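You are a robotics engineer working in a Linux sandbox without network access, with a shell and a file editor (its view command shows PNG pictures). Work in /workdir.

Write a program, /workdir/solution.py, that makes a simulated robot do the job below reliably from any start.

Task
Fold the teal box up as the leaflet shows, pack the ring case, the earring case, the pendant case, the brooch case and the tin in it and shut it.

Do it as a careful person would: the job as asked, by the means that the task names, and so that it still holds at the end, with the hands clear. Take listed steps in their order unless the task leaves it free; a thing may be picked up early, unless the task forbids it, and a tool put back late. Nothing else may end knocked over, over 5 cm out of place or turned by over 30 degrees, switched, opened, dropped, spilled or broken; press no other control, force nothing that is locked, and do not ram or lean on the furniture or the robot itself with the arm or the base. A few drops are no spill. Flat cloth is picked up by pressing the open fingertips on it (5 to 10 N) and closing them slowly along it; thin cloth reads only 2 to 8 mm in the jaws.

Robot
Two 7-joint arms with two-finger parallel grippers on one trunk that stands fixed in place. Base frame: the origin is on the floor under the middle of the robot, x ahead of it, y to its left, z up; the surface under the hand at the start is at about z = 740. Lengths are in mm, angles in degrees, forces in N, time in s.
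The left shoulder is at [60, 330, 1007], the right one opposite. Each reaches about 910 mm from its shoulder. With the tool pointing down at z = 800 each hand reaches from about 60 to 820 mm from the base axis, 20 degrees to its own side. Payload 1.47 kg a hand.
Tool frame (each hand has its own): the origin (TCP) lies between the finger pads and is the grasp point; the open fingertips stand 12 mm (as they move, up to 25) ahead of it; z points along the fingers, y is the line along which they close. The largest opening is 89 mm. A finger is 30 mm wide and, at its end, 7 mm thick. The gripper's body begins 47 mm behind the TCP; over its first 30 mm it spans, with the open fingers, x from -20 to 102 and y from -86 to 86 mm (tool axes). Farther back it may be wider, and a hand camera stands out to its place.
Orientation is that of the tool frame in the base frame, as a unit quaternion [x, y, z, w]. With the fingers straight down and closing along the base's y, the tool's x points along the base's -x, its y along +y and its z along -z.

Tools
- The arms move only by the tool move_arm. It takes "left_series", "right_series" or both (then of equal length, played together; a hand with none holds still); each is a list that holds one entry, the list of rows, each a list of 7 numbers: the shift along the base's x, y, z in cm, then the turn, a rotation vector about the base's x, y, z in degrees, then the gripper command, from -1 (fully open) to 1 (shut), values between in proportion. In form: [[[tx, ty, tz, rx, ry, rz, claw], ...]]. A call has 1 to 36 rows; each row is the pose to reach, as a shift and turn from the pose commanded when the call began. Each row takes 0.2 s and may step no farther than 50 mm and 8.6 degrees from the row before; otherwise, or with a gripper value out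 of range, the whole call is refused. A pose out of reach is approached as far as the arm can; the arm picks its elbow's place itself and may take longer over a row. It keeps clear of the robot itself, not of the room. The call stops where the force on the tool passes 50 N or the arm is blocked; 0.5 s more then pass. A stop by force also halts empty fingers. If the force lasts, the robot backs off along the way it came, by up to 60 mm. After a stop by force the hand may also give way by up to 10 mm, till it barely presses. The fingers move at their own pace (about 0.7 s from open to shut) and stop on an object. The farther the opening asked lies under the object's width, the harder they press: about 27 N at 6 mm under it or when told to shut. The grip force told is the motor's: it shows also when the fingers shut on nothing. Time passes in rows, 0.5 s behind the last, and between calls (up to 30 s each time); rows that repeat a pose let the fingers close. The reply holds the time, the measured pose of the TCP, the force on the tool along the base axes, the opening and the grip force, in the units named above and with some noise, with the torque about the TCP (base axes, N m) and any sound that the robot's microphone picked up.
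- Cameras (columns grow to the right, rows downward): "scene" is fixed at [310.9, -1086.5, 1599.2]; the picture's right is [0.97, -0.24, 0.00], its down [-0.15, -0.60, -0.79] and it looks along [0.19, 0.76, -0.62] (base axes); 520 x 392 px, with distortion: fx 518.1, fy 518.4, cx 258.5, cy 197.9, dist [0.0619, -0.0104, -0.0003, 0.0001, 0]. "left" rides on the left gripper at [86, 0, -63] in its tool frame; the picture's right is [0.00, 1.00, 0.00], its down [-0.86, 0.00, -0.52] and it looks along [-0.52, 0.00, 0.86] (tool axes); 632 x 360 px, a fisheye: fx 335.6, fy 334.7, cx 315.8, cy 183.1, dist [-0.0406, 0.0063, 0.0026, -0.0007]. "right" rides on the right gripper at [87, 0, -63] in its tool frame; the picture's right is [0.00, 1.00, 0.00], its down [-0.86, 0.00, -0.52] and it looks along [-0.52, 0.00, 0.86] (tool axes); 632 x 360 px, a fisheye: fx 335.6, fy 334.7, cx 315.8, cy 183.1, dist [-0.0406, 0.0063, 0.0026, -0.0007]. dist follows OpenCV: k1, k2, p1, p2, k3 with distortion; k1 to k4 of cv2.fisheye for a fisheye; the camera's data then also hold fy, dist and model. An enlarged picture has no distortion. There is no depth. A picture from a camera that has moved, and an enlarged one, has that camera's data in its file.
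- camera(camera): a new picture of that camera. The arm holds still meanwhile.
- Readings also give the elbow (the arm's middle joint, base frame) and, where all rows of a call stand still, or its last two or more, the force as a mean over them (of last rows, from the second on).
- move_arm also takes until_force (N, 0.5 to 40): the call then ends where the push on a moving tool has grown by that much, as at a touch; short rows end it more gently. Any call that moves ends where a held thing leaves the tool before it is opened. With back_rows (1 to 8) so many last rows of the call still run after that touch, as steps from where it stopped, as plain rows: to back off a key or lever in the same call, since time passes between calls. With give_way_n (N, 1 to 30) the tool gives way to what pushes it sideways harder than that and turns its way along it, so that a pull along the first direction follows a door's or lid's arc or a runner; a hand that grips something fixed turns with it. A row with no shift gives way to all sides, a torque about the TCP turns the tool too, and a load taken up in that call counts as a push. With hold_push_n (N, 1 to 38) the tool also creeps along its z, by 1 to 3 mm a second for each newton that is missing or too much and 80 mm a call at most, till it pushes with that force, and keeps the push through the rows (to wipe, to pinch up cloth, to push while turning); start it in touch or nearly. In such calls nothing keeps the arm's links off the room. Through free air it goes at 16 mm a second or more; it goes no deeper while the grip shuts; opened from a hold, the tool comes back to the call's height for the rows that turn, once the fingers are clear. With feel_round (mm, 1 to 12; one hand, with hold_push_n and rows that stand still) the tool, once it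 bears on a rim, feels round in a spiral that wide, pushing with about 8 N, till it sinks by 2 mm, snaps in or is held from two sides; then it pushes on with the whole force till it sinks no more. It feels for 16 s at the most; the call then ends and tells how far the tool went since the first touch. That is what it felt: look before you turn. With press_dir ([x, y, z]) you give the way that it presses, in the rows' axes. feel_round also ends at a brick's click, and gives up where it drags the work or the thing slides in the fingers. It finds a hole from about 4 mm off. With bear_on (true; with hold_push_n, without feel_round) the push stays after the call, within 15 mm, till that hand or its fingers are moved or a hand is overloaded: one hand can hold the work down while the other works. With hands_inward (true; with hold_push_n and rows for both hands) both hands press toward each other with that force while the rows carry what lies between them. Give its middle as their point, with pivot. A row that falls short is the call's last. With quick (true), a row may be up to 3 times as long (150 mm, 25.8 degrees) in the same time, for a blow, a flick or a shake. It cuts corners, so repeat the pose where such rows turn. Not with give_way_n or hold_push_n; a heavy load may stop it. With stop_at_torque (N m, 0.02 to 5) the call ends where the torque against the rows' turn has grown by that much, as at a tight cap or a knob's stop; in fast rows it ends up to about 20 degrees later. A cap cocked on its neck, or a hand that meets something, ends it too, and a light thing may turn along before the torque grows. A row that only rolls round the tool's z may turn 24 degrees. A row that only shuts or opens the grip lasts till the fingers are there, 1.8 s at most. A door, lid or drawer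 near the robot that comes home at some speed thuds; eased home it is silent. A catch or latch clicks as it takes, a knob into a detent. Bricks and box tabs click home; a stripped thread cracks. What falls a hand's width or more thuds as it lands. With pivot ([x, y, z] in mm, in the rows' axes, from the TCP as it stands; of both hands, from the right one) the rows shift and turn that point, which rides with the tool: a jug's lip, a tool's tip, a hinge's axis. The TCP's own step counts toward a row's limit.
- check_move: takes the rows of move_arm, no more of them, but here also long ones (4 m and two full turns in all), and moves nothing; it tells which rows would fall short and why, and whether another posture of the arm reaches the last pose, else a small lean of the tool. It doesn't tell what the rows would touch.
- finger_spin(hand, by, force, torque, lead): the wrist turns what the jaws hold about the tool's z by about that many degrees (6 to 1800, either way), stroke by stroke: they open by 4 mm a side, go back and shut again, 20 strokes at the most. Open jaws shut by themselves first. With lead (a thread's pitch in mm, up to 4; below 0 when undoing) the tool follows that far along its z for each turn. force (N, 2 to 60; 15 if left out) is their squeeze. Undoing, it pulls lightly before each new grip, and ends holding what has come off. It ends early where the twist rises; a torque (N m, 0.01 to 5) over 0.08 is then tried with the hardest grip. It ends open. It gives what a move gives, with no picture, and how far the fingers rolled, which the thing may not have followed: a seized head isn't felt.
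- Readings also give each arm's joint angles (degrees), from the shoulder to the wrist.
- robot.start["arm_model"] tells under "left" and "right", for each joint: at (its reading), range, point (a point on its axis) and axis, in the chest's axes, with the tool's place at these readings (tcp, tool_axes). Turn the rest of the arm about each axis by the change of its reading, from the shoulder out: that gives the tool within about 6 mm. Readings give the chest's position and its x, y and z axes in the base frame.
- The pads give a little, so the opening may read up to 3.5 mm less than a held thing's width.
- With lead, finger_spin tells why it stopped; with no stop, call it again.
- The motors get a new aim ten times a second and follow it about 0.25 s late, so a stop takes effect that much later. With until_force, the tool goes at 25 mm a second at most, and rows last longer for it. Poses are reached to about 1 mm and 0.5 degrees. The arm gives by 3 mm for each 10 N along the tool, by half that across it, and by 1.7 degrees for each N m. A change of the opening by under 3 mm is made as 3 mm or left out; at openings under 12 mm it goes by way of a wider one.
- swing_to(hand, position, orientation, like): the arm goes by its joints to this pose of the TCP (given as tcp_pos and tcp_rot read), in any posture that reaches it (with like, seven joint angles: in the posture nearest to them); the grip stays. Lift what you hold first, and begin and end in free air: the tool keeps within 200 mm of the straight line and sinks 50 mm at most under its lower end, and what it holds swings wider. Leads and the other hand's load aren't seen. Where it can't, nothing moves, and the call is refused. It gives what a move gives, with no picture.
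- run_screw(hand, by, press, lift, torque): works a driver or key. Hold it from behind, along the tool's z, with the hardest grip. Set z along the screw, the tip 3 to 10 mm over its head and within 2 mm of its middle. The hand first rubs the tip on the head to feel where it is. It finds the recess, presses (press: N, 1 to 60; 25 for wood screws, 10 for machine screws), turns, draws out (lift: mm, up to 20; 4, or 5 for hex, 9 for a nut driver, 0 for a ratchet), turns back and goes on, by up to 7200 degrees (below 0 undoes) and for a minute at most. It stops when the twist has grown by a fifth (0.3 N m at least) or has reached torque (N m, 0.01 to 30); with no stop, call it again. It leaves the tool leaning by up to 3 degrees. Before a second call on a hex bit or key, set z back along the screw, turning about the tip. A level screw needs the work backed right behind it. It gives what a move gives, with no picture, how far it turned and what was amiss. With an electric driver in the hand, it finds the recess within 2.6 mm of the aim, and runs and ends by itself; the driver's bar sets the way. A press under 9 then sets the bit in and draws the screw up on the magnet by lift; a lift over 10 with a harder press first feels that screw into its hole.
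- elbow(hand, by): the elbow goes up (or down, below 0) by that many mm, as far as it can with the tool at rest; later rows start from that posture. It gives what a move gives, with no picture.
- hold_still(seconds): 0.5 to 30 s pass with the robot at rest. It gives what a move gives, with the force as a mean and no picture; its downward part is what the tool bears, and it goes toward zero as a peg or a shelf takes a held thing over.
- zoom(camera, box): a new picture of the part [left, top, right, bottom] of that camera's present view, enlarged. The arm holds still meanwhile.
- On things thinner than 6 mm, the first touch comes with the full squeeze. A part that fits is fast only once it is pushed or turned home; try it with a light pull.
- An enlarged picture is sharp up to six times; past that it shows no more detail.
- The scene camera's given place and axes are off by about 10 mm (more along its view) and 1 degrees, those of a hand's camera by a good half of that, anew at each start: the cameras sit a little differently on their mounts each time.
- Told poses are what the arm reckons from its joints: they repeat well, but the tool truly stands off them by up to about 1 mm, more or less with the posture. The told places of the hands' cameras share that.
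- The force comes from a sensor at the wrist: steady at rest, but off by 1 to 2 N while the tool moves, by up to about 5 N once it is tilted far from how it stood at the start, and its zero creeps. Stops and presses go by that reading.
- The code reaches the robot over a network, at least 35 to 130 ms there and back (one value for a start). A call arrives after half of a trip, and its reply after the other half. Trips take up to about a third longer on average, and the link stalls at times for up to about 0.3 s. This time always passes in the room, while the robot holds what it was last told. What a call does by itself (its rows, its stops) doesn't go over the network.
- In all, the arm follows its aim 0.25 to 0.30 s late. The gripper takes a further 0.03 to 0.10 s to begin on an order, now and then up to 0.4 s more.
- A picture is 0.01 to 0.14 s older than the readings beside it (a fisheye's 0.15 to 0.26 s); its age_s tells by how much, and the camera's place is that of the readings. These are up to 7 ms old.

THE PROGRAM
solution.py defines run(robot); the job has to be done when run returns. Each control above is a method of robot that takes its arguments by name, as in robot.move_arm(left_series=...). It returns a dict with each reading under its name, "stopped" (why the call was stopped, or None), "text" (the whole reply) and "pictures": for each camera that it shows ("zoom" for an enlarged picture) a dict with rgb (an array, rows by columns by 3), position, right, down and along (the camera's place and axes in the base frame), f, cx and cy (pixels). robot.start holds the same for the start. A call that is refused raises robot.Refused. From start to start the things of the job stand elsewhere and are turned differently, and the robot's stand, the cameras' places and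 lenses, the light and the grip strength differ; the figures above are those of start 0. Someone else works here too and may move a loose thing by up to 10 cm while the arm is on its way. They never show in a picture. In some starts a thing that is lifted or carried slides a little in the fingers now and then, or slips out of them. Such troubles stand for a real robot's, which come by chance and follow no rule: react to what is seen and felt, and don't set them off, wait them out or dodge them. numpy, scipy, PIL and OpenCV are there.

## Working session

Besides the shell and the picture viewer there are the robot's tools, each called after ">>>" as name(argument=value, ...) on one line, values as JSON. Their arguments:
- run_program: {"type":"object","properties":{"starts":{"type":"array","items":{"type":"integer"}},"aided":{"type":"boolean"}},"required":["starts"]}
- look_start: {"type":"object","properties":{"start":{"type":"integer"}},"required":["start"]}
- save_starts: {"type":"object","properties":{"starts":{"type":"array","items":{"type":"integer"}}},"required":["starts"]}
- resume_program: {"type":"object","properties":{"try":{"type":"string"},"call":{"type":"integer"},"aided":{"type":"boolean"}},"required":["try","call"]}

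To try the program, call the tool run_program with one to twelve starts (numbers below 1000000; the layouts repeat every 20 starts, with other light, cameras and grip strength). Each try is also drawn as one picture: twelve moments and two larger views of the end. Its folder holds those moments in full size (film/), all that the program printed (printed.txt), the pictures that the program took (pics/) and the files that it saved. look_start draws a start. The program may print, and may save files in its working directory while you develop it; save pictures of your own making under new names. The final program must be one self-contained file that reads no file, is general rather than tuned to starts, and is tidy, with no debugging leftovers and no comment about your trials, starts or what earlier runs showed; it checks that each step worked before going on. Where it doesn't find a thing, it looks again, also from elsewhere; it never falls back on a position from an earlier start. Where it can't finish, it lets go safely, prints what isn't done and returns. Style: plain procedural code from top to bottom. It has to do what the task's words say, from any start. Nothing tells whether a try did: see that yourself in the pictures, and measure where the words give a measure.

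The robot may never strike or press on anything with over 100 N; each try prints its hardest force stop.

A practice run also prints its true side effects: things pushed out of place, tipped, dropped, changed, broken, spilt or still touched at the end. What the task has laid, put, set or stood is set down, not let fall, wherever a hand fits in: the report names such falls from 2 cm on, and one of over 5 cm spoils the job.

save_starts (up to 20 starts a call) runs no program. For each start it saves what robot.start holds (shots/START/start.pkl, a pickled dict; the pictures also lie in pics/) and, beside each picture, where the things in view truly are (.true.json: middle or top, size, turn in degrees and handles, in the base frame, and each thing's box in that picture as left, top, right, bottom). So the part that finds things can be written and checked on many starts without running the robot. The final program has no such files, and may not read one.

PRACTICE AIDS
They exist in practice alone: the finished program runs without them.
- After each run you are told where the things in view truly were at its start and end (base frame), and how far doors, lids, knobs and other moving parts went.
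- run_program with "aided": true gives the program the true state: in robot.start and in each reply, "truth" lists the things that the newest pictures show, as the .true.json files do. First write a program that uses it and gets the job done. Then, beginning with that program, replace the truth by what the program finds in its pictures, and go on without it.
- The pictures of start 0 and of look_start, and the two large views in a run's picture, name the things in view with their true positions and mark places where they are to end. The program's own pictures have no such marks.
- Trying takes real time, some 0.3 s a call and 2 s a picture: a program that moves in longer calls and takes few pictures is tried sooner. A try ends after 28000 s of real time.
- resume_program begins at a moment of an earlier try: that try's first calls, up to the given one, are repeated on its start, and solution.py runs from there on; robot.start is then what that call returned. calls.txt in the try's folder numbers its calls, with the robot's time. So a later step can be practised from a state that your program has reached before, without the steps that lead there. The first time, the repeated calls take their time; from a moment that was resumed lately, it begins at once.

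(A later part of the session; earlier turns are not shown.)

```bash
cd /workdir; cat src/c_vision.py
```

```text
# ---------------------------------------------------------------- seeing

TIP_FROM_CAMERA = vec(0, 18.2, 112)     # the end of the shut fingers, in a hand camera's axes

WOOD_HUE = 0.17 - 0.38j                 # a hue is log(red / green) + 1j * log(blue / green)
HUES = {"wood": 0, "teal": -0.75 + 0.35j, "ring case": 0.25 + 0.85j, "earring case": 0.55 + 0.38j,
        "pendant case": -0.28 + 0.68j, "brooch case": -0.15 + 0.33j, "tin": -0.42j}     # less the wood's
SIZES = {"ring case": (46, 46, 32), "earring case": (55, 42, 26), "pendant case": (70, 46, 26),
         "brooch case": (50, 50, 28), "tin": (47, 47, 24)}
TIN_LID = 8                             # below its yellow lid the tin mirrors the table


def colours(rgb):
    return cv2.GaussianBlur(rgb.astype(np.float32), (0, 0), 0.7).transpose(2, 0, 1)


def grow(mask, radius):
    return cv2.dilate(mask.astype(np.uint8), cv2.getStructuringElement(cv2.MORPH_ELLIPSE, (2 * radius + 1,) * 2)) > 0


def distance_to(mask):
    return cv2.distanceTransform((~mask).astype(np.uint8), cv2.DIST_L2, cv2.DIST_MASK_PRECISE)


def read_picture(hand, picture):
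    """Sort the pixels by colour. "edge" and "rim" are signed distances from the card's edge and from
    the bare ground's, in pictures of twice the size."""
    view = dict(picture, hand=hand, axes=np.column_stack([picture[key] for key in ("right", "down", "along")]))
    r, g, b = colours(cv2.resize(picture["rgb"], None, fx=2, fy=2, interpolation=cv2.INTER_CUBIC)).clip(0) + 3
    hue = np.log(r / g) + 1j * np.log(b / g)
    plain = (abs(hue - WOOD_HUE) < 0.2) & (g > 45)
    hue -= np.median(hue[plain].real) + 1j * np.median(hue[plain].imag) if plain.sum() > 5000 else WOOD_HUE
    kind = np.argmin([abs(hue - known) for known in HUES.values()], axis=0)
    masks = {name: kind == index for index, name in enumerate(HUES)}
    masks["wood"] &= (abs(hue) < 0.13) & (g > 35) & (g > 0.5 * cv2.dilate(g * masks["wood"], np.ones((41, 41))))
    teal = masks["teal"] = (hue.real < -0.4) & grow(~grow(~masks["teal"] | (hue.real > -0.6), 1), 5)
    to_ground = distance_to(grow(~grow(~masks["wood"], 1), 6) & ~teal)
    view["edge"] = np.where(teal, 0.5 - to_ground, distance_to(teal) - 0.5) / 2
    view["edge"][to_ground > distance_to(~teal) + 2] = np.nan
    ground = ~grow(~grow(masks["wood"] | teal, 2), 2)
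    blobs = cv2.connectedComponents(np.pad(np.uint8(~ground), 1, constant_values=1))[1]
    masks["bare tin"] = masks["tin"] | masks["brooch case"] & (g > 70)
    masks["brooch case"] &= (blobs != blobs[0, 0])[1:-1, 1:-1]
    view["rim"] = np.where(ground, distance_to(~ground) - 0.5, 0.5 - distance_to(ground)) / 2
    return {**view, **{name: mask[::2, ::2] for name, mask in masks.items()}}


def look(hand):
    return read_picture(hand, command("camera", camera=hand)["pictures"][hand])


def camera_pose(view, mount):
    """The camera's place and axes, put right by the shift and turn found for its mount."""
    return view["position"] + view["axes"] @ mount[:3], view["axes"] @ turn(mount[3:])


def project(view, points, mount=None):
    place, axes = camera_pose(view, S["mount"][view["hand"]] if mount is None else mount)
    x, y, z = np.moveaxis((points - place) @ axes, -1, 0)
    radius = np.hypot(x, y) + 1e-9
    angle = np.arctan2(radius, z)
    scale = angle * np.polyval([*view["dist"][::-1], 1], np.minimum(angle, 1.4) ** 2) / radius
    return np.stack([view["cx"] + view["f"] * x * scale, view["cy"] + view["fy"] * y * scale], axis=-1)


def sample(image, pixels, outside=0.0):
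    return map_coordinates(image, np.moveaxis(pixels, -1, 0)[::-1], float, order=1, cval=outside)


def panel_pixels(view, pose, angles, mount=None):
    """Each panel's rim in the picture, on the face that is turned to the camera."""
    faces = []
    for name, (R, shift_) in panel_frames(angles).items():
        points = to_base(RIMS[name] @ R.T + shift_, pose)
        normal = box_axes(pose[2]) @ R[:, 2]
        faces.append(points + normal * CARD / 2 * np.sign(normal @ (view["position"] - points[0])))
    return project(view, np.vstack(faces), mount)


def silhouette(view, pixels):
    mask = np.zeros(view["teal"].shape, np.uint8)
    for face in np.split(pixels, np.cumsum([len(points) for points in RIMS.values()])[:-1]):
        cv2.fillPoly(mask, [np.round(face * 8).astype(np.int32)], 1, shift=3)
    return mask > 0


def fingertip_pixel(views):
    """Where the shut fingers end in the pictures of one hand: they are what stays dark in all of them."""
    bright = np.max([colours(view["rgb"]).mean(axis=0) for view in views], axis=0)[160:300, 250:380]
    dark = bright < np.median(bright[-10:, 50:80]) + 35
    top = np.flatnonzero(dark.sum(axis=1) < 18).max(initial=0) + 1
    return vec(250 + np.nonzero(dark[top + 4:top + 14])[1].mean(), 159.5 + top)


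def fit_box(views, slack, tips=(), scales=(12, 6, 3, 2, 1, 1)):
    """Lay the model's outline on the card's edges in the pictures.

    Refines the box's pose and the folds named in slack (name: degrees that it may be off); with tips
    (for each hand a view and its fingertip's pixel) also the cameras' mounts.
    Returns the share of the visible outline that lies on an edge.
    """
    start = np.r_[S["box"], [S["angles"][name] for name in slack], S["mount"]["left"], S["mount"]["right"]]
    spread = np.r_[20, 20, 5, list(slack.values()), [5, 5, 5, 0.6, 0.6, 0.6] * len(tips)]

    def unpack(x):
        return x[:3], {**S["angles"], **dict(zip(slack, x[3:]))}, {"left": x[-12:-6], "right": x[-6:]}

    def outline(x):
        pose, angles, mounts = unpack(x)
        return [panel_pixels(view, pose, angles, mounts[view["hand"]]) for view in views]

    def misses(x, outer):
        mounts = unpack(x)[2]
        return np.concatenate(
            [project(view, view["position"] + view["axes"] @ TIP_FROM_CAMERA, mounts[view["hand"]]) - pixel
             for view, pixel in tips] +
            [sample(view["edge"], 2 * pixels[chosen] + 0.5, np.nan)
             for view, pixels, chosen in zip(views, outline(x), outer)])

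    x = start.copy()
    steps = np.eye(len(x))[:len(spread)] * np.clip(spread / 8, 0.1, 0.5)[:, None]
    steps[2] /= 3
    for scale in scales:
        outer = [sample(grow(~grow(silhouette(view, pixels), 2), 3), pixels) > 0.2
                 for view, pixels in zip(views, outline(x))]
        miss = misses(x, outer)
        slopes = np.column_stack([(misses(x + step, outer) - misses(x - step, outer)) / (2 * step.sum())
                                  for step in steps])
        seen = np.isfinite(miss + slopes.sum(axis=1))
        miss, slopes = miss[seen], slopes[seen]
        weights = 0.5 / (1 + (miss / scale) ** 2) ** 2
        weights[:2 * len(tips)] = 10
        x[:len(spread)] -= np.linalg.solve(slopes.T * weights @ slopes + np.diag(spread ** -2.0),
                                           slopes.T * weights @ miss + (x - start)[:len(spread)] / spread ** 2)
    S["box"], S["angles"], S["mount"] = unpack(x)
    return np.sum(abs(miss) < 2) / max(len(miss), 30)


def search_box(views, reach, turns):
    """Coarse search round the present pose: for each turn the pose that puts most card on teal and least
    on wood, the best first."""
    points = np.vstack([(0.9 * RIMS[name][::4] + 0.1 * RIMS[name].mean(axis=0)) @ R.T + shift_
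                        for name, (R, shift_) in panel_frames(S["angles"]).items()])
    span = np.arange(-reach, reach + 1, 12.0)
    shifts = vec(*[(x, y, 0) for x in span for y in span])
    best = []
    for yaw in S["box"][2] + turns:
        placed = to_base(points, (*S["box"][:2], yaw)) + shifts[:, None]
        score = sum(sample(view["teal"] - 2.0 * view["wood"], project(view, placed)).sum(axis=1) for view in views)
        best.append((score.max(), *(S["box"][:2] + shifts[score.argmax(), :2]), yaw))
    return vec(*sorted(best, reverse=True))[:, 1:]


def table_map(views, key, height=0.0):
    """In how many of the views each cell of the table shows this kind of pixel."""
    return sum(sample(view[key], project(view, CELLS + UP * height)) > 0.5 for view in views)


def find_blank(views):
    """Find the flat blank, and with it how the hand cameras sit on their mounts."""
    count, blobs, sizes, _ = cv2.connectedComponentsWithStats((table_map(views, "teal") > 0).astype(np.uint8))
    if count < 2:
        return False
    blank = CELLS[blobs == 1 + sizes[1:, cv2.CC_STAT_AREA].argmax()]
    S["mirror"], S["box"] = 1, vec(*blank.mean(axis=0)[:2], 0)
    poses = search_box(views, 84, np.arange(0, 360, 8))
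    fits = []
    for pose in poses[0], poses[abs(wrap(poses[:, 2] - poses[0, 2])) > 90][0]:
        S["mirror"] = 1 if abs(wrap(pose[2])) < 90 else -1
        S["box"] = vec(*pose[:2], wrap(2 * pose[2]) / 2)
        fits.append((fit_box(views, {}, scales=(20, 12, 8, 5)), S["mirror"], *S["box"]))
    S["mirror"], S["box"] = max(fits)[1], vec(*max(fits)[2:])
    own = [[view for view in views if view["hand"] == hand] for hand in SIDE]
    return fit_box(views, {}, [(group[0], fingertip_pixel(group)) for group in own]) > 0.7


def item_outline(name, size):
    """Points round a thing's foot and the outward normals there, as complex numbers."""
    if name == "tin" and size == SIZES[name]:
        normals = np.exp(2j * np.pi * np.arange(24) / 24)
        return normals * size[0] / 2, normals
    normals = np.repeat([1, 1j, -1, -1j], 6)
    points = normals * (1 + 1j * np.tile(np.linspace(-0.75, 0.75, 6), 4))
    return (points.real * size[0] + 1j * points.imag * size[1]) / 2, normals


def item_match(views, name, size, colour, poses, floor, blur):
    """For each pose (x, y, yaw), in how many views' worth the thing's outline lies on the ground's rim."""
    points, normals = item_outline(name, size)
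    spin = np.exp(1j * np.radians(poses[:, 2:]))
    points, normals = points * spin + poses[:, :1] + 1j * poses[:, 1:2], normals * spin
    total = 0
    for view in views:
        facing = ((complex(*view["position"][:2]) - points) / normals).real > 0
        heights = floor + np.where(facing, size[2] - TIN_LID if colour == "tin" else 0, size[2])
        pixels = project(view, np.stack([points.real, points.imag, heights], axis=-1))
        total += np.mean(1 / (1 + (sample(view["rim"], 2 * pixels + 0.5, 99) / blur) ** 4), axis=1)
    return total


def ground_under(place):
    """The height of the table here, or of the card that lies on it."""
    return TABLE + CARD * (on_map(footprint(), place) > 0.5)


def find_item(views, name, size, colour, where):
    """Look for a thing on the cells marked in where. Returns in how many views' worth its outline and
    its colour are seen, and its pose."""
    coloured = cv2.blur(np.float32(table_map(views, colour, size[2]) * where), (7, 7))
    rest = coloured - cv2.blur(coloured, (21, 21))
    starts, best = [S["items"][name]] if name in S["items"] else [], (0, None)
    while len(starts) < 8 and rest.max() > 0.22:
        starts.append(vec(*CELLS[np.unravel_index(rest.argmax(), rest.shape)][:2], S["box"][2]))
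        rest[np.linalg.norm(CELLS[..., :2] - starts[-1][:2], axis=-1) < 45] = 0
    for pose in starts:
        floor = ground_under(pose)
        for step, spin, turns, blur in ((6, 15, 6, 5), (2, 4, 4, 3), (0.6, 1.2, 4, 2))[pose is S["items"].get(name):]:
            turns *= (name, size) != ("tin", SIZES["tin"])
            poses = pose + np.mgrid[-4:5, -4:5, -turns:turns + 1].reshape(3, -1).T * (step, step, spin)
            match = item_match(views, name, size, colour, poses, floor, blur)
            pose = poses[match.argmax()]
        score = min(match.max(), 2.5 * on_map(coloured, pose))
        if score > best[0]:
            best = score, pose
    return best


def footprint():
    """The cells of the table that the box covers."""
    mask = np.zeros(CELLS.shape[:2], np.uint8)
    for name, (R, shift_) in panel_frames(S["angles"]).items():
        cv2.fillPoly(mask, [cell_of(to_base(RIMS[name] @ R.T + shift_))[:, ::-1].round().astype(np.int32)], 1)
    return mask > 0


def cell_of(points):
    return (points[..., :2] - CELLS[0, 0, :2]) / CELL


def on_map(cells, points, outside=0.0):
    """What a map of the table holds at these points."""
    return sample(cells, cell_of(np.asarray(points)[None])[..., ::-1], outside)[0]


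def map_table(views):
    """Note where the table begins, where the five things lie, and which cells hold anything else."""
    wood, box = table_map(views, "wood") > 0, grow(footprint(), 2)
    _, blobs, sizes, _ = cv2.connectedComponentsWithStats(np.uint8(~grow(~wood & ~box, 3)))
    top = blobs == 1 + sizes[1:, cv2.CC_STAT_AREA].argmax()
    columns = np.flatnonzero(top.any(axis=0) & (abs(CELLS[0, :, 1]) < 450))
    slope, offset = siegelslopes(top.argmax(axis=0)[columns] - 3, columns)
    rows, columns = np.indices(top.shape)
    S["table"] = rows > slope * columns + offset
    for _ in SIZES:
        if len(find_items(views, [name for name in SIZES if name not in S["items"]], 1.2)) == 0:
            break
    strange = ~wood & ~box & (rows > slope * columns + offset + 2)
    blobs = cv2.connectedComponents(np.uint8(strange))[1]
    shadows = np.isin(blobs, blobs[item_cells(S["items"])]) & item_cells(S["items"], 50)
    S["clutter"] = strange & ~shadows & ~item_cells(S["items"], 22)


def item_cells(names, margin=0):
    """The cells of the table under these things."""
    cells = np.zeros(CELLS.shape[:2], bool)
    for name in names:
        (x, y, yaw), size = S["items"][name], S["sizes"][name]
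        offset = ((CELLS[..., 0] - x) + 1j * (CELLS[..., 1] - y)) / complex(*cs(yaw))
        cells |= (abs(offset.real) < size[0] / 2 + margin) & (abs(offset.imag) < size[1] / 2 + margin)
    return cells


def ways_to_lie(name):
    """The sizes that a thing may have after a fall, each with the colour that it then shows."""
    a, b, c = SIZES[name]
    if name == "tin":
        return [((a, b, c), "tin"), ((a, b, c), "bare tin"), ((a, c, b), "bare tin")]
    return [(size, name) for size in ((a, b, c), (a, c, b), (b, c, a))]


def find_items(views, names, needed, reach=np.inf, fallen=False):
    """Find these things, within reach of where they last lay. The black one comes last, since the
    shadows on the others look like it. Returns the names of those that were found."""
    found = []
    for name in sorted(names, key=lambda name: name == "brooch case"):
        where = S["table"] & ~item_cells(S["items"].keys() - {name}, 12)
        if name in S["items"]:
            where &= np.linalg.norm(CELLS[..., :2] - S["items"][name][:2], axis=-1) < reach
            where &= grow(~S["clutter"], 3) if "clutter" in S else True
        ways = ways_to_lie(name) if fallen else [(S["sizes"][name], S["colours"][name])]
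        (score, pose), way = max(((find_item(views, name, *way, where), way) for way in ways), key=lambda fit: fit[0][0])
        log('    item', name, round(score, 2), pose, way)
        if score > needed:
            S["items"][name], (S["sizes"][name], S["colours"][name]) = pose, way
            found.append(name)
    return found


def agreement(views, pose, angles):
    """How many more teal pixels than wooden ones the box covers with these folds."""
    masks = [silhouette(view, panel_pixels(view, pose, angles)) for view in views]
    return sum(int(view["teal"][mask].sum()) - int(view["wood"][mask].sum()) for view, mask in zip(views, masks))


def follow_box(views):
    """Bring the box's pose and its loose folds up to date. Returns whether the model fits the pictures."""
    slack = {name: 4 for name, angle in S["angles"].items() if angle not in (0, 90)}
    box, angles = S["box"], S["angles"]

    def fit_from(pose):
        S["box"], S["angles"] = pose, angles
        share = fit_box(views, slack)
        return share, S["box"], S["angles"]

    share, *state = fit_from(box)
    if share < 0.62:
        S["box"], S["angles"] = box, angles
        for pose in search_box(views, 120, np.arange(-40, 41, 5))[:8]:
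            found, *candidate = fit_from(pose)
            if found > share and agreement(views, *candidate) > agreement(views, *state):
                share, state = found, candidate
    log('    share', round(share, 2))
    S["box"], S["angles"] = state if share > 0.5 else (box, angles)
    for name in S["packed"]:
        x, y, yaw = S["items"][name]
        S["items"][name] = vec(*to_base(vec(x - box[0], y - box[1], 0) @ box_axes(box[2]))[:2], yaw + S["box"][2] - box[2])
    return share > 0.5


def locate(options=()):
    """Look at the box with both hands' cameras. Options are ways that it may now be folded; of those
    that fit the pictures, the one nearest to what is expected is taken."""
    views = [look(hand) for hand in SIDE]
    if options:
        expected = S["angles"]
        S["angles"] = max((expected | option for option in [{}, *options]), key=lambda angles: (
            agreement(views, S["box"], angles) - 15 * sum(abs(angles[name] - expected[name]) for name in angles)))
    if follow_box(views):
        return views
    free = [hand for hand in SIDE if hand not in S["load"] and tip(hand)[2] > 100]
    for hand in free:
        shift(hand, 120 * UP, step=35)
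        views.append(look(hand))
        shift(hand, -120 * UP, step=35)
    if not follow_box(views) and len(free) == 2:
        raise Failed("the box was lost from sight")
    return views
```

```bash
cd /workdir; cat src/d_hands.py
```

```text
# ---------------------------------------------------------------- hands at the box
# An attitude is the way that the fingers point and the side that the camera is on, both in the box frame.

U, V = vec(1, 0, 0), vec(0, 1, 0)
GIVE = vec(0.6, 0.6, 0.35)      # how far the arm gives for each newton
HOVER = 115                     # height of the fingertips that clears the walls


def leaning(u, v, camera):
    return vec(u, v, -1), camera


def at(point, attitude, gap=0):
    """The waypoint that puts the fingertips at this point of the box frame."""
    axes = frame(along(attitude[0]), along(attitude[1]))
    return to_base(point) - finger_length(gap) * axes[:, 2], axes, gap


def tip(hand):
    position, axes = measured(hand)
    return to_box(position + finger_length(opening(hand)) * axes[:, 2])


def force(hand):
    return (raw_force(hand) - S["zero"][hand]) @ box_axes(S["box"][2])


def nudge(hand, by, **options):
    return shift(hand, along(by), **options)


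def wrist_roll(hand, position, axes):
    """How far the camera is turned from the line from the shoulder to the wrist."""
    return wrap(bearing(axes[:, 0]) - bearing((position - 200 * axes[:, 2] - shoulder(hand)).T))


def travel(hand, waypoint):
    """Go up, across and down to a place in free air."""
    (p0, R0, _), (p1, R1, gap) = S["aim"][hand], waypoint
    top = TABLE + HOVER + 55
    if p0[2] < top - 15:
        move(hand, (vec(*p0[:2], top), R0, None), step=35)
    if np.linalg.norm((p1 - p0)[:2]) > 25 or abs(R1 - R0).max() > 0.25:
        swing(hand, vec(*p1[:2], max(p1[2], top)), R1)
    move(hand, waypoint, step=35)
    tare(hand)


def lower(hand, waypoint, limit=7):
    """Go down where nothing should be in the way."""
    if not move(hand, waypoint, step=5, until_force=limit):
        raise Failed("the fingers met something on their way down")
    tare(hand)


def bear(hand, wanted, tries=4):
    """Push until the card pushes back with this force."""
    for _ in range(tries):
        missing = wanted - force(hand)
        if abs(missing).max() < 3:
            return
        nudge(hand, -missing * GIVE - 2 * UP * (force(hand)[2] < 1))


def let_go(hand):
    """Take the load off, and lift the fingertips clear of the walls."""
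    position, axes = measured(hand)
    S["load"].pop(hand, None)
    move(hand, (position + 2 * UP, axes, None), (None, None, None), (None, None, None),
         (position + max(HOVER - tip(hand)[2], 10) * UP, axes, None))
    tare(hand)


def hold(hand, spot, attitude, preload=(0, 0), load=33):
    """Press the card to the table at this spot, braced the way that the other hand will push."""
    for _ in range(3):
        travel(hand, at((*spot, HOVER), attitude))
        locate()
        low = CARD + abs(S["aim"][hand][1][2, :2]) @ (15, 7)
        move(hand, at((*spot, HOVER), attitude), at((*spot, 80), attitude))
        if move(hand, at((*spot, low + 2), attitude), step=5, until_force=7):
            tare(hand)
            for share, tries in ((0.15, 2), (0.45, 1), (0.75, 1), (1, 3)):
                bear(hand, share * vec(*preload, load), tries)
            locate()
            if np.linalg.norm(tip(hand)[:2] - spot) < 14 and force(hand)[2] > 0.7 * load:
                S["load"][hand] = vec(*preload, load)
                return
        let_go(hand)
    raise Failed("the box could not be held down")


def steady(hand, spot, attitude, preload=(0, 0), load=33):
    """Have this hand, and no other, hold the box down there."""
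    if hand in S["load"] and np.linalg.norm(tip(hand)[:2] - spot) < 14 and force(hand)[2] > 0.6 * load:
        return
    for holder in list(S["load"]):
        let_go(holder)
    stand_back(other(hand))
    hold(hand, spot, attitude, preload, load)


def strain(hand, position, axes):
    """By how much a pose lies outside what the arm does well."""
    distance = stretch(hand, position + 25 * axes[:, 2], axes[:, 2])
    across = -SIDE[hand] * position[..., 1] - 0.6 * position[..., 0]
    return np.maximum(REACH[0] - distance, 0) + np.maximum(distance - REACH[1], 0) + 2 * np.maximum(across, 0)


def room_round(cells):
    """For each cell of the table its distance from the marked ones, below zero inside them."""
    return CELL * (distance_to(cells) - distance_to(~cells))


def short_of(room, points, wanted):
    return np.maximum(wanted - on_map(room, points), 0)


def best_place(work):
    """The nearest pose that the box can slide to and where the work (hand, point, attitude, room) can be done."""
    room, inside = room_round(S["clutter"] | item_cells(S["items"], 2)), room_round(~S["table"])
    outline = np.vstack([RIMS[name][::3] @ R.T + shift_ for name, (R, shift_) in panel_frames(S["angles"]).items()])
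    span = np.arange(-180, 181, 10.0)
    shifts = vec(*[(x, y, 0) for x in span for y in span])
    best = (np.inf,)
    for spin in range(-45, 46, 3):
        pose = S["box"] + (0, 0, spin)
        cost = np.linalg.norm(shifts, axis=1) / 20 + abs(spin) / 8
        cost += 8 * (cost > 0) + max(abs(pose[2]) - 20, 0) + 2 * short_of(inside, to_base((0, 0, 0), pose) + shifts, 120)
        for part in (0.25, 0.5, 0.75, 1):
            passing = to_base(outline, S["box"] + (0, 0, part * spin)) + part * shifts[:, None]
            cost += short_of(room, passing, 10).max(axis=1)
        for role, point, attitude, radius in work:
            points = to_base(point, pose) + shifts
            axes = frame(*[box_axes(pose[2]) @ direction for direction in attitude])
            cost += strain(S[role], points - 25 * axes[:, 2], axes) + short_of(room, points, radius)
            cost += 0.6 * (point[2] == 0) * short_of(inside, points, 14)
        best = min(best, (cost.min(), *(pose + shifts[cost.argmin()])))
    return vec(*best[1:])


def slide_box(work, front_spot):
    """Slide the box to where the work can be done, under fingertips that stand far enough apart to turn it."""
    for _ in range(3):
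        goal = best_place(work)
        if np.allclose(goal, S["box"]):
            return
        hold(S["back"], (15, -312), leaning(0, 0, U), load=20)
        hold(S["front"], front_spot, leaning(0, 0, U), load=20)
        start, change = to_base((0, 0, 0)), goal - S["box"]
        steps = [(part * vec(*change[:2], 0), turn(part * change[2] * UP)) for part in np.linspace(0, 1.04, 9)[1:]]
        move_hands({hand: [(start + by + spin @ (position - start), spin @ axes, None) for by, spin in steps]
                    for hand, (position, axes, _) in S["aim"].items()}, step=8)
        S["box"] = goal
        for hand in SIDE:
            let_go(hand)
        clear_hands()
        locate()


def stand_back(hand):
    """Take the hand to its own end of the box, from where its camera sees all of it."""
    way = V if hand == S["front"] else -V
    waypoint = at(S["stand"][hand] * way + 150 * UP, leaning(0, 0, way + 0.4 * U))
    if np.linalg.norm(waypoint[0] - S["aim"][hand][0]) > 20:
        travel(hand, waypoint)


def clear_hands():
    """Take each hand that does not hold the box down out of the way."""
    for hand in SIDE:
        if hand not in S["load"]:
            stand_back(hand)
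```

```bash
cd /workdir; cat src/e_fold.py
```

```text
# ---------------------------------------------------------------- folding

FINGER = 15                 # how far the shut fingers reach from their middle
PALM_PRESS = leaning(-0.85, 0, -U)
FRONT_WORK = [("front", (171, 35, 0), leaning(0.07, 0, V), 22), ("back", (-171, -35, 0), leaning(-0.07, 0, -V), 22),
              *[(role, (su * 160, sv * 125, 14), leaning(0.1 * su, -0.3 * sv, sv * V), 22)
                for su in (1, -1) for role, sv in (("front", 1), ("back", -1))],
              ("front", (-40, 220, 0), leaning(0, 0.07, -U), 22), ("front", (-40, 80, 17), PALM_PRESS, 0),
              ("back", (85, -45, 10), leaning(0.1, 0.2, -V), 0)]
LID_WORK = [("back", (30, -355, 0), leaning(0, -0.07, U), 25), ("back", (30, -400, 0), leaning(0, 1, U), 62),
            ("back", (159, -232, 0), leaning(0.07, 0, -V), 22), ("back", (-159, -232, 0), leaning(-0.07, 0, -V), 22),
            ("front", (55, -215, 0), leaning(0, -0.3, U), 0), ("front", (-55, -215, 0), leaning(0.3, 0, V), 0),
            ("back", (58, 25, 20), leaning(0, 0, U), 0), ("front", (38, -38, 20), leaning(0, 0, V), 0),
            ("front", (0, 88, 32), leaning(0, -1.2, U), 0)]

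# The inner fingertip's v and z, the opening and the hand's lean, which keeps that finger from curling under load.
ROLL = [(43, 81, 55, 0), (44, 76, 54, 22), (45, 66, 51, 22), (46, 56, 48, 22), (48, 48, 44, 18), (51, 41, 39, 12),
        (54, 34, 33, 6), (58, 28, 28, 0), (64, 22, 21, 0), (70, 15, 15, 0), (73, 8, 12, 0)]


def ray(out, angle):
    """The direction of a panel that points along out when flat, at this fold angle."""
    return cs(angle)[0] * out + cs(angle)[1] * UP


def seat(hand, edge, out, attitude, push, height=2.0):
    """Stand the fingertips on the table by a panel's free edge, and press on the edge.
    Where the table ends short of them, they are held at this height."""
    spot = edge + (FINGER + 5) * out
    move(hand, at((*spot[:2], 12), attitude))
    lower(hand, at((*spot[:2], 3), attitude))
    for _ in range(5):
        nudge(hand, -1.2 * UP)
        if force(hand)[2] > 1.5:
            break
    else:
        nudge(hand, (height - tip(hand)[2]) * UP)
    for _ in range(12):
        felt = force(hand)
        if felt @ out > push - 1.5:
            return True
        if (edge - tip(hand)) @ out > 5:
            break
        nudge(hand, -out * np.clip(0.6 * (push - felt @ out), 1, 4) + max(0.25 * (felt[2] - 2), 0) * UP)
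    return False


def carry(hand, out, length, first, last, push):
    """Take the edge that the fingertips press on round its crease. Returns whether they still bear on it."""
    start, felt = S["aim"][hand][0], force(hand)
    path = []
    for angle in np.linspace(first, last, 7)[1:]:
        wanted = push * ray(out, angle) - 4 * min(1, (angle - first) / 15) * ray(out, angle + 90)
        path.append((start + along(length * (ray(out, angle) - ray(out, first)) - GIVE * (wanted - felt)), None, None))
    move(hand, *path)
    log('  carry', last, force(hand) @ ray(out, last), -force(hand) @ ray(out, last + 90), tip(hand))
    return np.linalg.norm(force(hand)) > 1.5


def break_crease(hand, hinge, out, length, attitude, last=38):
    """Lift a flat panel by its edge till its crease yields, so that the edge stays off the table."""
    for height in (-2, 0.2, -0.7):
        lifted = seat(hand, hinge + length * out, out, attitude, 15, height) and carry(hand, out, length, 0, last, 15)
        position = measured(hand)[0]
        move(hand, (position + along(3 * out), None, None), (position + along(24 * out), None, None), step=7)
        if lifted:
            return
    raise Failed("a panel could not be lifted off the table")


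def reach_edge(hand, edge, out, attitude):
    spot = edge + (FINGER + 5) * out
    travel(hand, at(spot + HOVER * UP, attitude))
    lower(hand, at(spot + 20 * UP, attitude))


def lift_panel(hand, name, hinge, out, length, attitude, broken=38, rest=14, push=6):
    """Raise a panel to 60 degrees, from the angle at which it rests once its crease has been broken."""
    for attempt in range(3):
        reach_edge(hand, hinge + length * out, out, attitude)
        if attempt or S["angles"][name] < 8:
            break_crease(hand, hinge, out, length, attitude, broken)
        if seat(hand, hinge + length * out, out, attitude, push) and carry(hand, out, length, rest, 60, push):
            return
    raise Failed("the fingers lost the " + name)


def bend(hand, name, hinge, out, length, attitude, last, limit):
    """Raise a panel and push it over to the last angle, or till it takes that force; then let it spring back."""

    def behind(angle):
        overlap = (9 + max(125 - angle, 0) / 8) * ray(out, max(angle, 90))
        return at(hinge + length * ray(out, angle) + 1.5 * ray(out, angle - 90) - overlap + FINGER * out, attitude)

    if S["angles"][name] < 35:
        lift_panel(hand, name, hinge, out, length, attitude)
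    else:
        reach_edge(hand, hinge + length * out, out, attitude)
        move(hand, behind(42), behind(55))
    move(hand, *[behind(angle) for angle in np.linspace(68, last - 4, 12)])
    for angle in range(last, last + 22, 3):
        move(hand, behind(angle))
        offset = tip(hand) - hinge - FINGER * out
        log('  over', angle, bearing((offset @ out, offset[2])) % 360 - 2, force(hand))
        if bearing((offset @ out, offset[2])) % 360 - 2 > last - 1.5 or np.linalg.norm(force(hand)) > limit:
            break
    clear = behind(100)[0] + along(24 * out + 8 * UP)
    move(hand, *[behind(back) for back in np.linspace(angle, 100, 8)], (clear, None, None), (clear + 60 * UP, None, None), step=8)


def fold(name, least, work, *arguments):
    """Work on a panel till the cameras show that it stands at about this angle."""
    for attempt in range(4):
        try:
            work(*arguments)
        except Failed as trouble:
            print(f"{name}: {trouble}")
            for hand in SIDE:
                let_go(hand)
        clear_hands()
        locate([{name: angle} for angle in (0, *range(13, 115, 6))])
        if S["angles"][name] >= least - 3 * attempt:
            return
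    raise Failed(f"the {name} would not stay folded")


def fold_side(end):
    su = ENDS[end]
    hand = S["front" if end == "far" else "back"]
    steady(other(hand), (-20 * su, -55 * su), leaning(0, 0.3 * su, -su * V), (-7 * su, 0))
    bend(hand, end + " side", vec(101.5 * su, 35 * su, 1.5), su * U, 58, leaning(0.07 * su, 0, su * V), 147, 15)
    S["angles"][end + " side"] = 84


def fold_ear(end, wall):
    """Sweep an ear round its crease, well into the box, and let it spring back across the wall's place."""
    hand, su, sv = S[wall], ENDS[end], 1 if wall == "front" else -1
    attitude = leaning(0.1 * su, -0.3 * sv, sv * V)
    if wall == "front":
        steady(S["back"], (0, -40), leaning(0, 0.3, -V), (0, -8))
    else:
        steady(S["front"], (20, 55), leaning(0, -0.3, V), (7, 0))

    def path(*points, z=14):
        return [at((su * u, sv * v, z), attitude) for u, v in points]

    travel(hand, at((su * 163, sv * 124, HOVER), attitude))
    lower(hand, *path((163, 124)))
    move(hand, *path((138, 135), (108, 140), (95, 138), (84, 132), (74, 123), (66, 111), (62, 93), (66, 70), (72, 52)), step=8)
    log('  ear', force(hand))
    move(hand, *path((64, 78), (60, 108), (56, 128)))
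    if wall == "front":     # the sweep has pulled the side outward: set it upright again
        move(hand, *path((140, 128)), *path((140, 40), (124, 40), (114.5, 40), (114.5, 40), (121, 40), (128, 40), (140, 40), z=30))
    nudge(hand, (HOVER - tip(hand)[2]) * UP)
    S["angles"][f"{end} {wall} ear"] = 78


def persist(hand, waypoint):
    """Go there even if the move is stopped because the card comes loose between the fingers."""
    for _ in range(3):
        if move(hand, waypoint, step=6):
            return


def raise_front():
    """Raise the front wall by pushing on the inner wall, and stay there, with the fingertips on it."""
    front, attitude = S["front"], leaning(0, 0.07, -U)
    steady(S["back"], (0, -40), leaning(0, 0.3, -V), (0, -8))
    R, shift_ = panel_frames(S["angles"])["inner wall"]
    edge = R @ (-40, 203.5, 1.5) + shift_
    if edge[2] < 25:
        lift_panel(front, "inner wall", vec(-40, 143.5, 1.5), V, 60, attitude, broken=64, rest=17, push=11)
    else:
        reach_edge(front, edge - 38 * UP, V, attitude)
    move(front, *[at((-40, v, z), leaning(0, 0, -U)) for v, z in (
        (181, 46), (163, 66), (142, 84), (117, 95), (90, 99), (65, 98), (53, 96), (44, 94), (40, 93))], step=8)
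    log('front up', force(front)); peek()


def astride(inner, z, gap, lean, u=-40):
    """The waypoint that puts the inner fingertip there, with the other finger outside the front wall."""
    return at(vec(u, inner, z) + gap / 2 * ray(V, -lean), leaning(0, -np.tan(np.radians(lean)), -U), gap)


def roll_front(steps):
    """Roll the inner wall over the ears, between the fingers, till its tabs stand on the floor."""
    front, u, relief = S["front"], -40, 0
    for inner, z, gap, lean in steps:
        persist(front, astride(inner, z + relief, gap, lean, u))
        log('roll', inner, z, tip(front), opening(front), force(front)); peek()
        if z > 50 and lean and force(front)[2] < 1:
            raise Failed("the fingers lost the inner wall")
        u, relief = u + 0.25 * force(front)[0], max(relief + 0.5 * (force(front)[2] - 37), 0)
    for _ in range(14):
        nudge(front, (0.6 * force(front)[0], 0, -1.5))
        log('sink', tip(front), opening(front), force(front))
        if tip(front)[2] < 5:
            return
    raise Failed("the inner wall jammed on the ears")


def lock_front():
    """Astride the double wall, tilt the hand and press on the wall's top with the palm, while the inner
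    finger keeps the tabs over their slots. The hand stays there and holds the box down."""
    front, back = S["front"], S["back"]
    S["load"][back], S["heard"] = vec(0, 4, 33), ""
    bear(back, S["load"][back])
    persist(front, at((-40, 78, 16), leaning(-0.2, 0, -U), 15))
    for lean in (9, 11, 14):
        persist(front, at((-40, 78, 30), PALM_PRESS, 15))
        for _ in range(8):
            if force(front)[1] > 1.5 - lean and tip(front)[1] < 105:
                nudge(front, np.clip(0.6 * (lean + force(front)[1]), 1, 5) * V)
        for load in (6, 18, 28, 38):
            if "click" not in S["heard"]:
                bear(front, vec(0, -lean, load))
                log('press', tip(front), opening(front), force(front)); peek()
        if "click" in S["heard"]:
            break
    else:
        raise Failed("the inner wall's tabs did not click into the floor")
    for load in (32, 42, 30):
        S["load"][front] = vec(0, 0, load)
        bear(front, S["load"][front])
        log('home', tip(front), opening(front), force(front)); peek()
    S["angles"].update({name: 90 for name in PANELS if "side" in name or "front" in name or name in ("wall top", "inner wall")})


def make_front():
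    """Make the double front wall. Where that goes wrong, go back as far as need be and begin again."""
    front, standing = S["front"], False
    for _ in range(4):
        try:
            if not standing:
                raise_front()
            roll_front(ROLL[3 * standing:])
            lock_front()
            return
        except Failed as trouble:
            print(f"front wall: {trouble}")
        for step in ROLL[:1:-1]:    # back the way it came, or the inner wall would wedge against the finger
            if opening(front) > 1 and step[1] > tip(front)[2]:
                persist(front, astride(*step))
        log('unrolled', tip(front), force(front)); peek()
        standing = opening(front) > 1 and np.linalg.norm(force(front)) > 1.2
        if not standing:
            let_go(front)
            stand_back(front)
            locate([{"front wall": wall, "inner wall": inner} for wall in range(0, 51, 10) for inner in (15, 30, 45)])
    raise Failed("the front wall could not be made")


def tuck_ear(hand, end):
    """Press a back ear against its side, so that it springs back no farther than the back wall's place."""
    su = ENDS[end]
    attitude = leaning(0.1 * su, 0.2, -V)

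    def path(*points):
        return [at((su * u, -v, 10), attitude) for u, v in points]

    for _ in range(3):
        travel(hand, at((su * 60, -120, HOVER), attitude))
        locate()
        move(hand, at((su * 60, -120, HOVER), attitude))
        lower(hand, *path((60, 120)))
        move(hand, *path((60, 93), (64, 70), (72, 52), (78, 46)), step=8)
        for u in range(81, 94, 3):
            move(hand, *path((u, 45)))
            log('  tuck', tip(hand), force(hand))
            pressed = -su * force(hand)[0] > 5
            if pressed:
                break
        move(hand, *path((70, 52), (60, 70), (55, 98)), at((su * 55, -98, HOVER), attitude), step=12)
        if pressed:
            S["angles"][end + " back ear"] = 98
            return
    raise Failed(f"the {end} back ear could not be pressed in")


def pinch_flap(hand):
    """Bend a lip on the flap, slip a finger under it and pinch it."""
    hinge, attitude = vec(30, FLAP_HINGE, 1.5), leaning(0, -0.07, U)
    reach_edge(hand, hinge - 50 * V, -V, attitude)
    if S["angles"]["flap"] < 8:
        break_crease(hand, hinge, -V, 50, attitude)

    def lower_finger(depth, z, gap):
        return at(hinge + (0, depth - 48.5, z - 1.5) + gap / 2 * unit(V + UP), leaning(0, 1, U), gap)

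    move(hand, (S["aim"][hand][0] + 30 * UP, None, None), lower_finger(-10, 45, 30))
    move(hand, lower_finger(-10, 7, 30), step=5, until_force=6)
    tare(hand)
    move(hand, lower_finger(24, 7, 30), *[lower_finger(24, 11, gap) for gap in (24, 18, 12, 6)],
         lower_finger(24, 13, 0), *[(None, None, None)] * 2, step=10)
    for _ in range(2):
        nudge(hand, force(hand) * GIVE + 0.5 * UP)
    log('pinched', tip(hand), opening(hand), force(hand)); peek()
    S["angles"]["flap"] = 44
    if not 1.5 < opening(hand) < 7:
        raise Failed("the flap was not caught")


def pull_up(hand):
    """Raise the back wall by the flap, with the lid drawn taut, and lay it back again."""
    position, axes, _ = S["aim"][hand]
    crease = vec(tip(hand)[0], FLAP_HINGE, 1.5)
    hinge, grip = vec(crease[0], -81.5, 1.5), axes.T @ (position - to_base(crease))
    radius, path = hinge[1] - FLAP_HINGE + 2, [(position, axes, None)]
    for angle in (6, 14, 24, 36, 50, 64, 76, 84, 90, 95):
        axes = at(crease, leaning(0, np.tan(np.radians(45 - min(angle, 84) / 2)), U))[1]
        path.append((to_base(hinge + radius * ray(-V, angle)) + axes @ grip, axes, None))
        move(hand, path[-1], step=20)
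        log('  pull', angle, radius, -force(hand) @ ray(-V, angle), -force(hand) @ ray(-V, angle + 90), opening(hand))
        if opening(hand) < 1.5:
            raise Failed("the flap slipped out of the fingers")
        radius += np.clip(0.5 * (5 + force(hand) @ ray(-V, angle)), -2, 2)
    peek()
    move(hand, *path[-2::-1], step=20)


def raise_back():
    front, back = S["front"], S["back"]
    steady(front, (0, -200), leaning(0, -0.3, U), (0, 7))
    pinch_flap(back)
    let_go(front)
    hold(front, (-40, 0), leaning(0, -0.15, U), load=28)
    pull_up(back)
    let_go(front)
    hold(front, (-55, -215), leaning(0.3, 0, V), (-7, 0))
    position = measured(back)[0] + along(4 * unit(V + UP))
    move(back, (position, None, 12), *[(None, None, None)] * 3, (position + along(40 * unit(UP - V)), None, None))
    S["angles"]["flap"] = 23
    stand_back(back)


def fold_wing(end):
    su = ENDS[end]
    steady(S["front"], (-55 * su, -215), leaning(0.3, 0, V) if end == "far" else leaning(0, -0.3, U), (-7 * su, 0))
    bend(S["back"], end + " wing", vec(97 * su, -232, 1.5), su * U, 50, leaning(0.07 * su, 0, -V), 164, 8)
    S["angles"][end + " wing"] = 94


def fold_flap():
    steady(S["front"], (0, -160), leaning(0, -0.3, U), (0, 3))
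    bend(S["back"], "flap", vec(0, FLAP_HINGE, 1.5), -V, 50, leaning(0, -0.07, -V), 116, 12)
    S["angles"]["flap"] = 66
```

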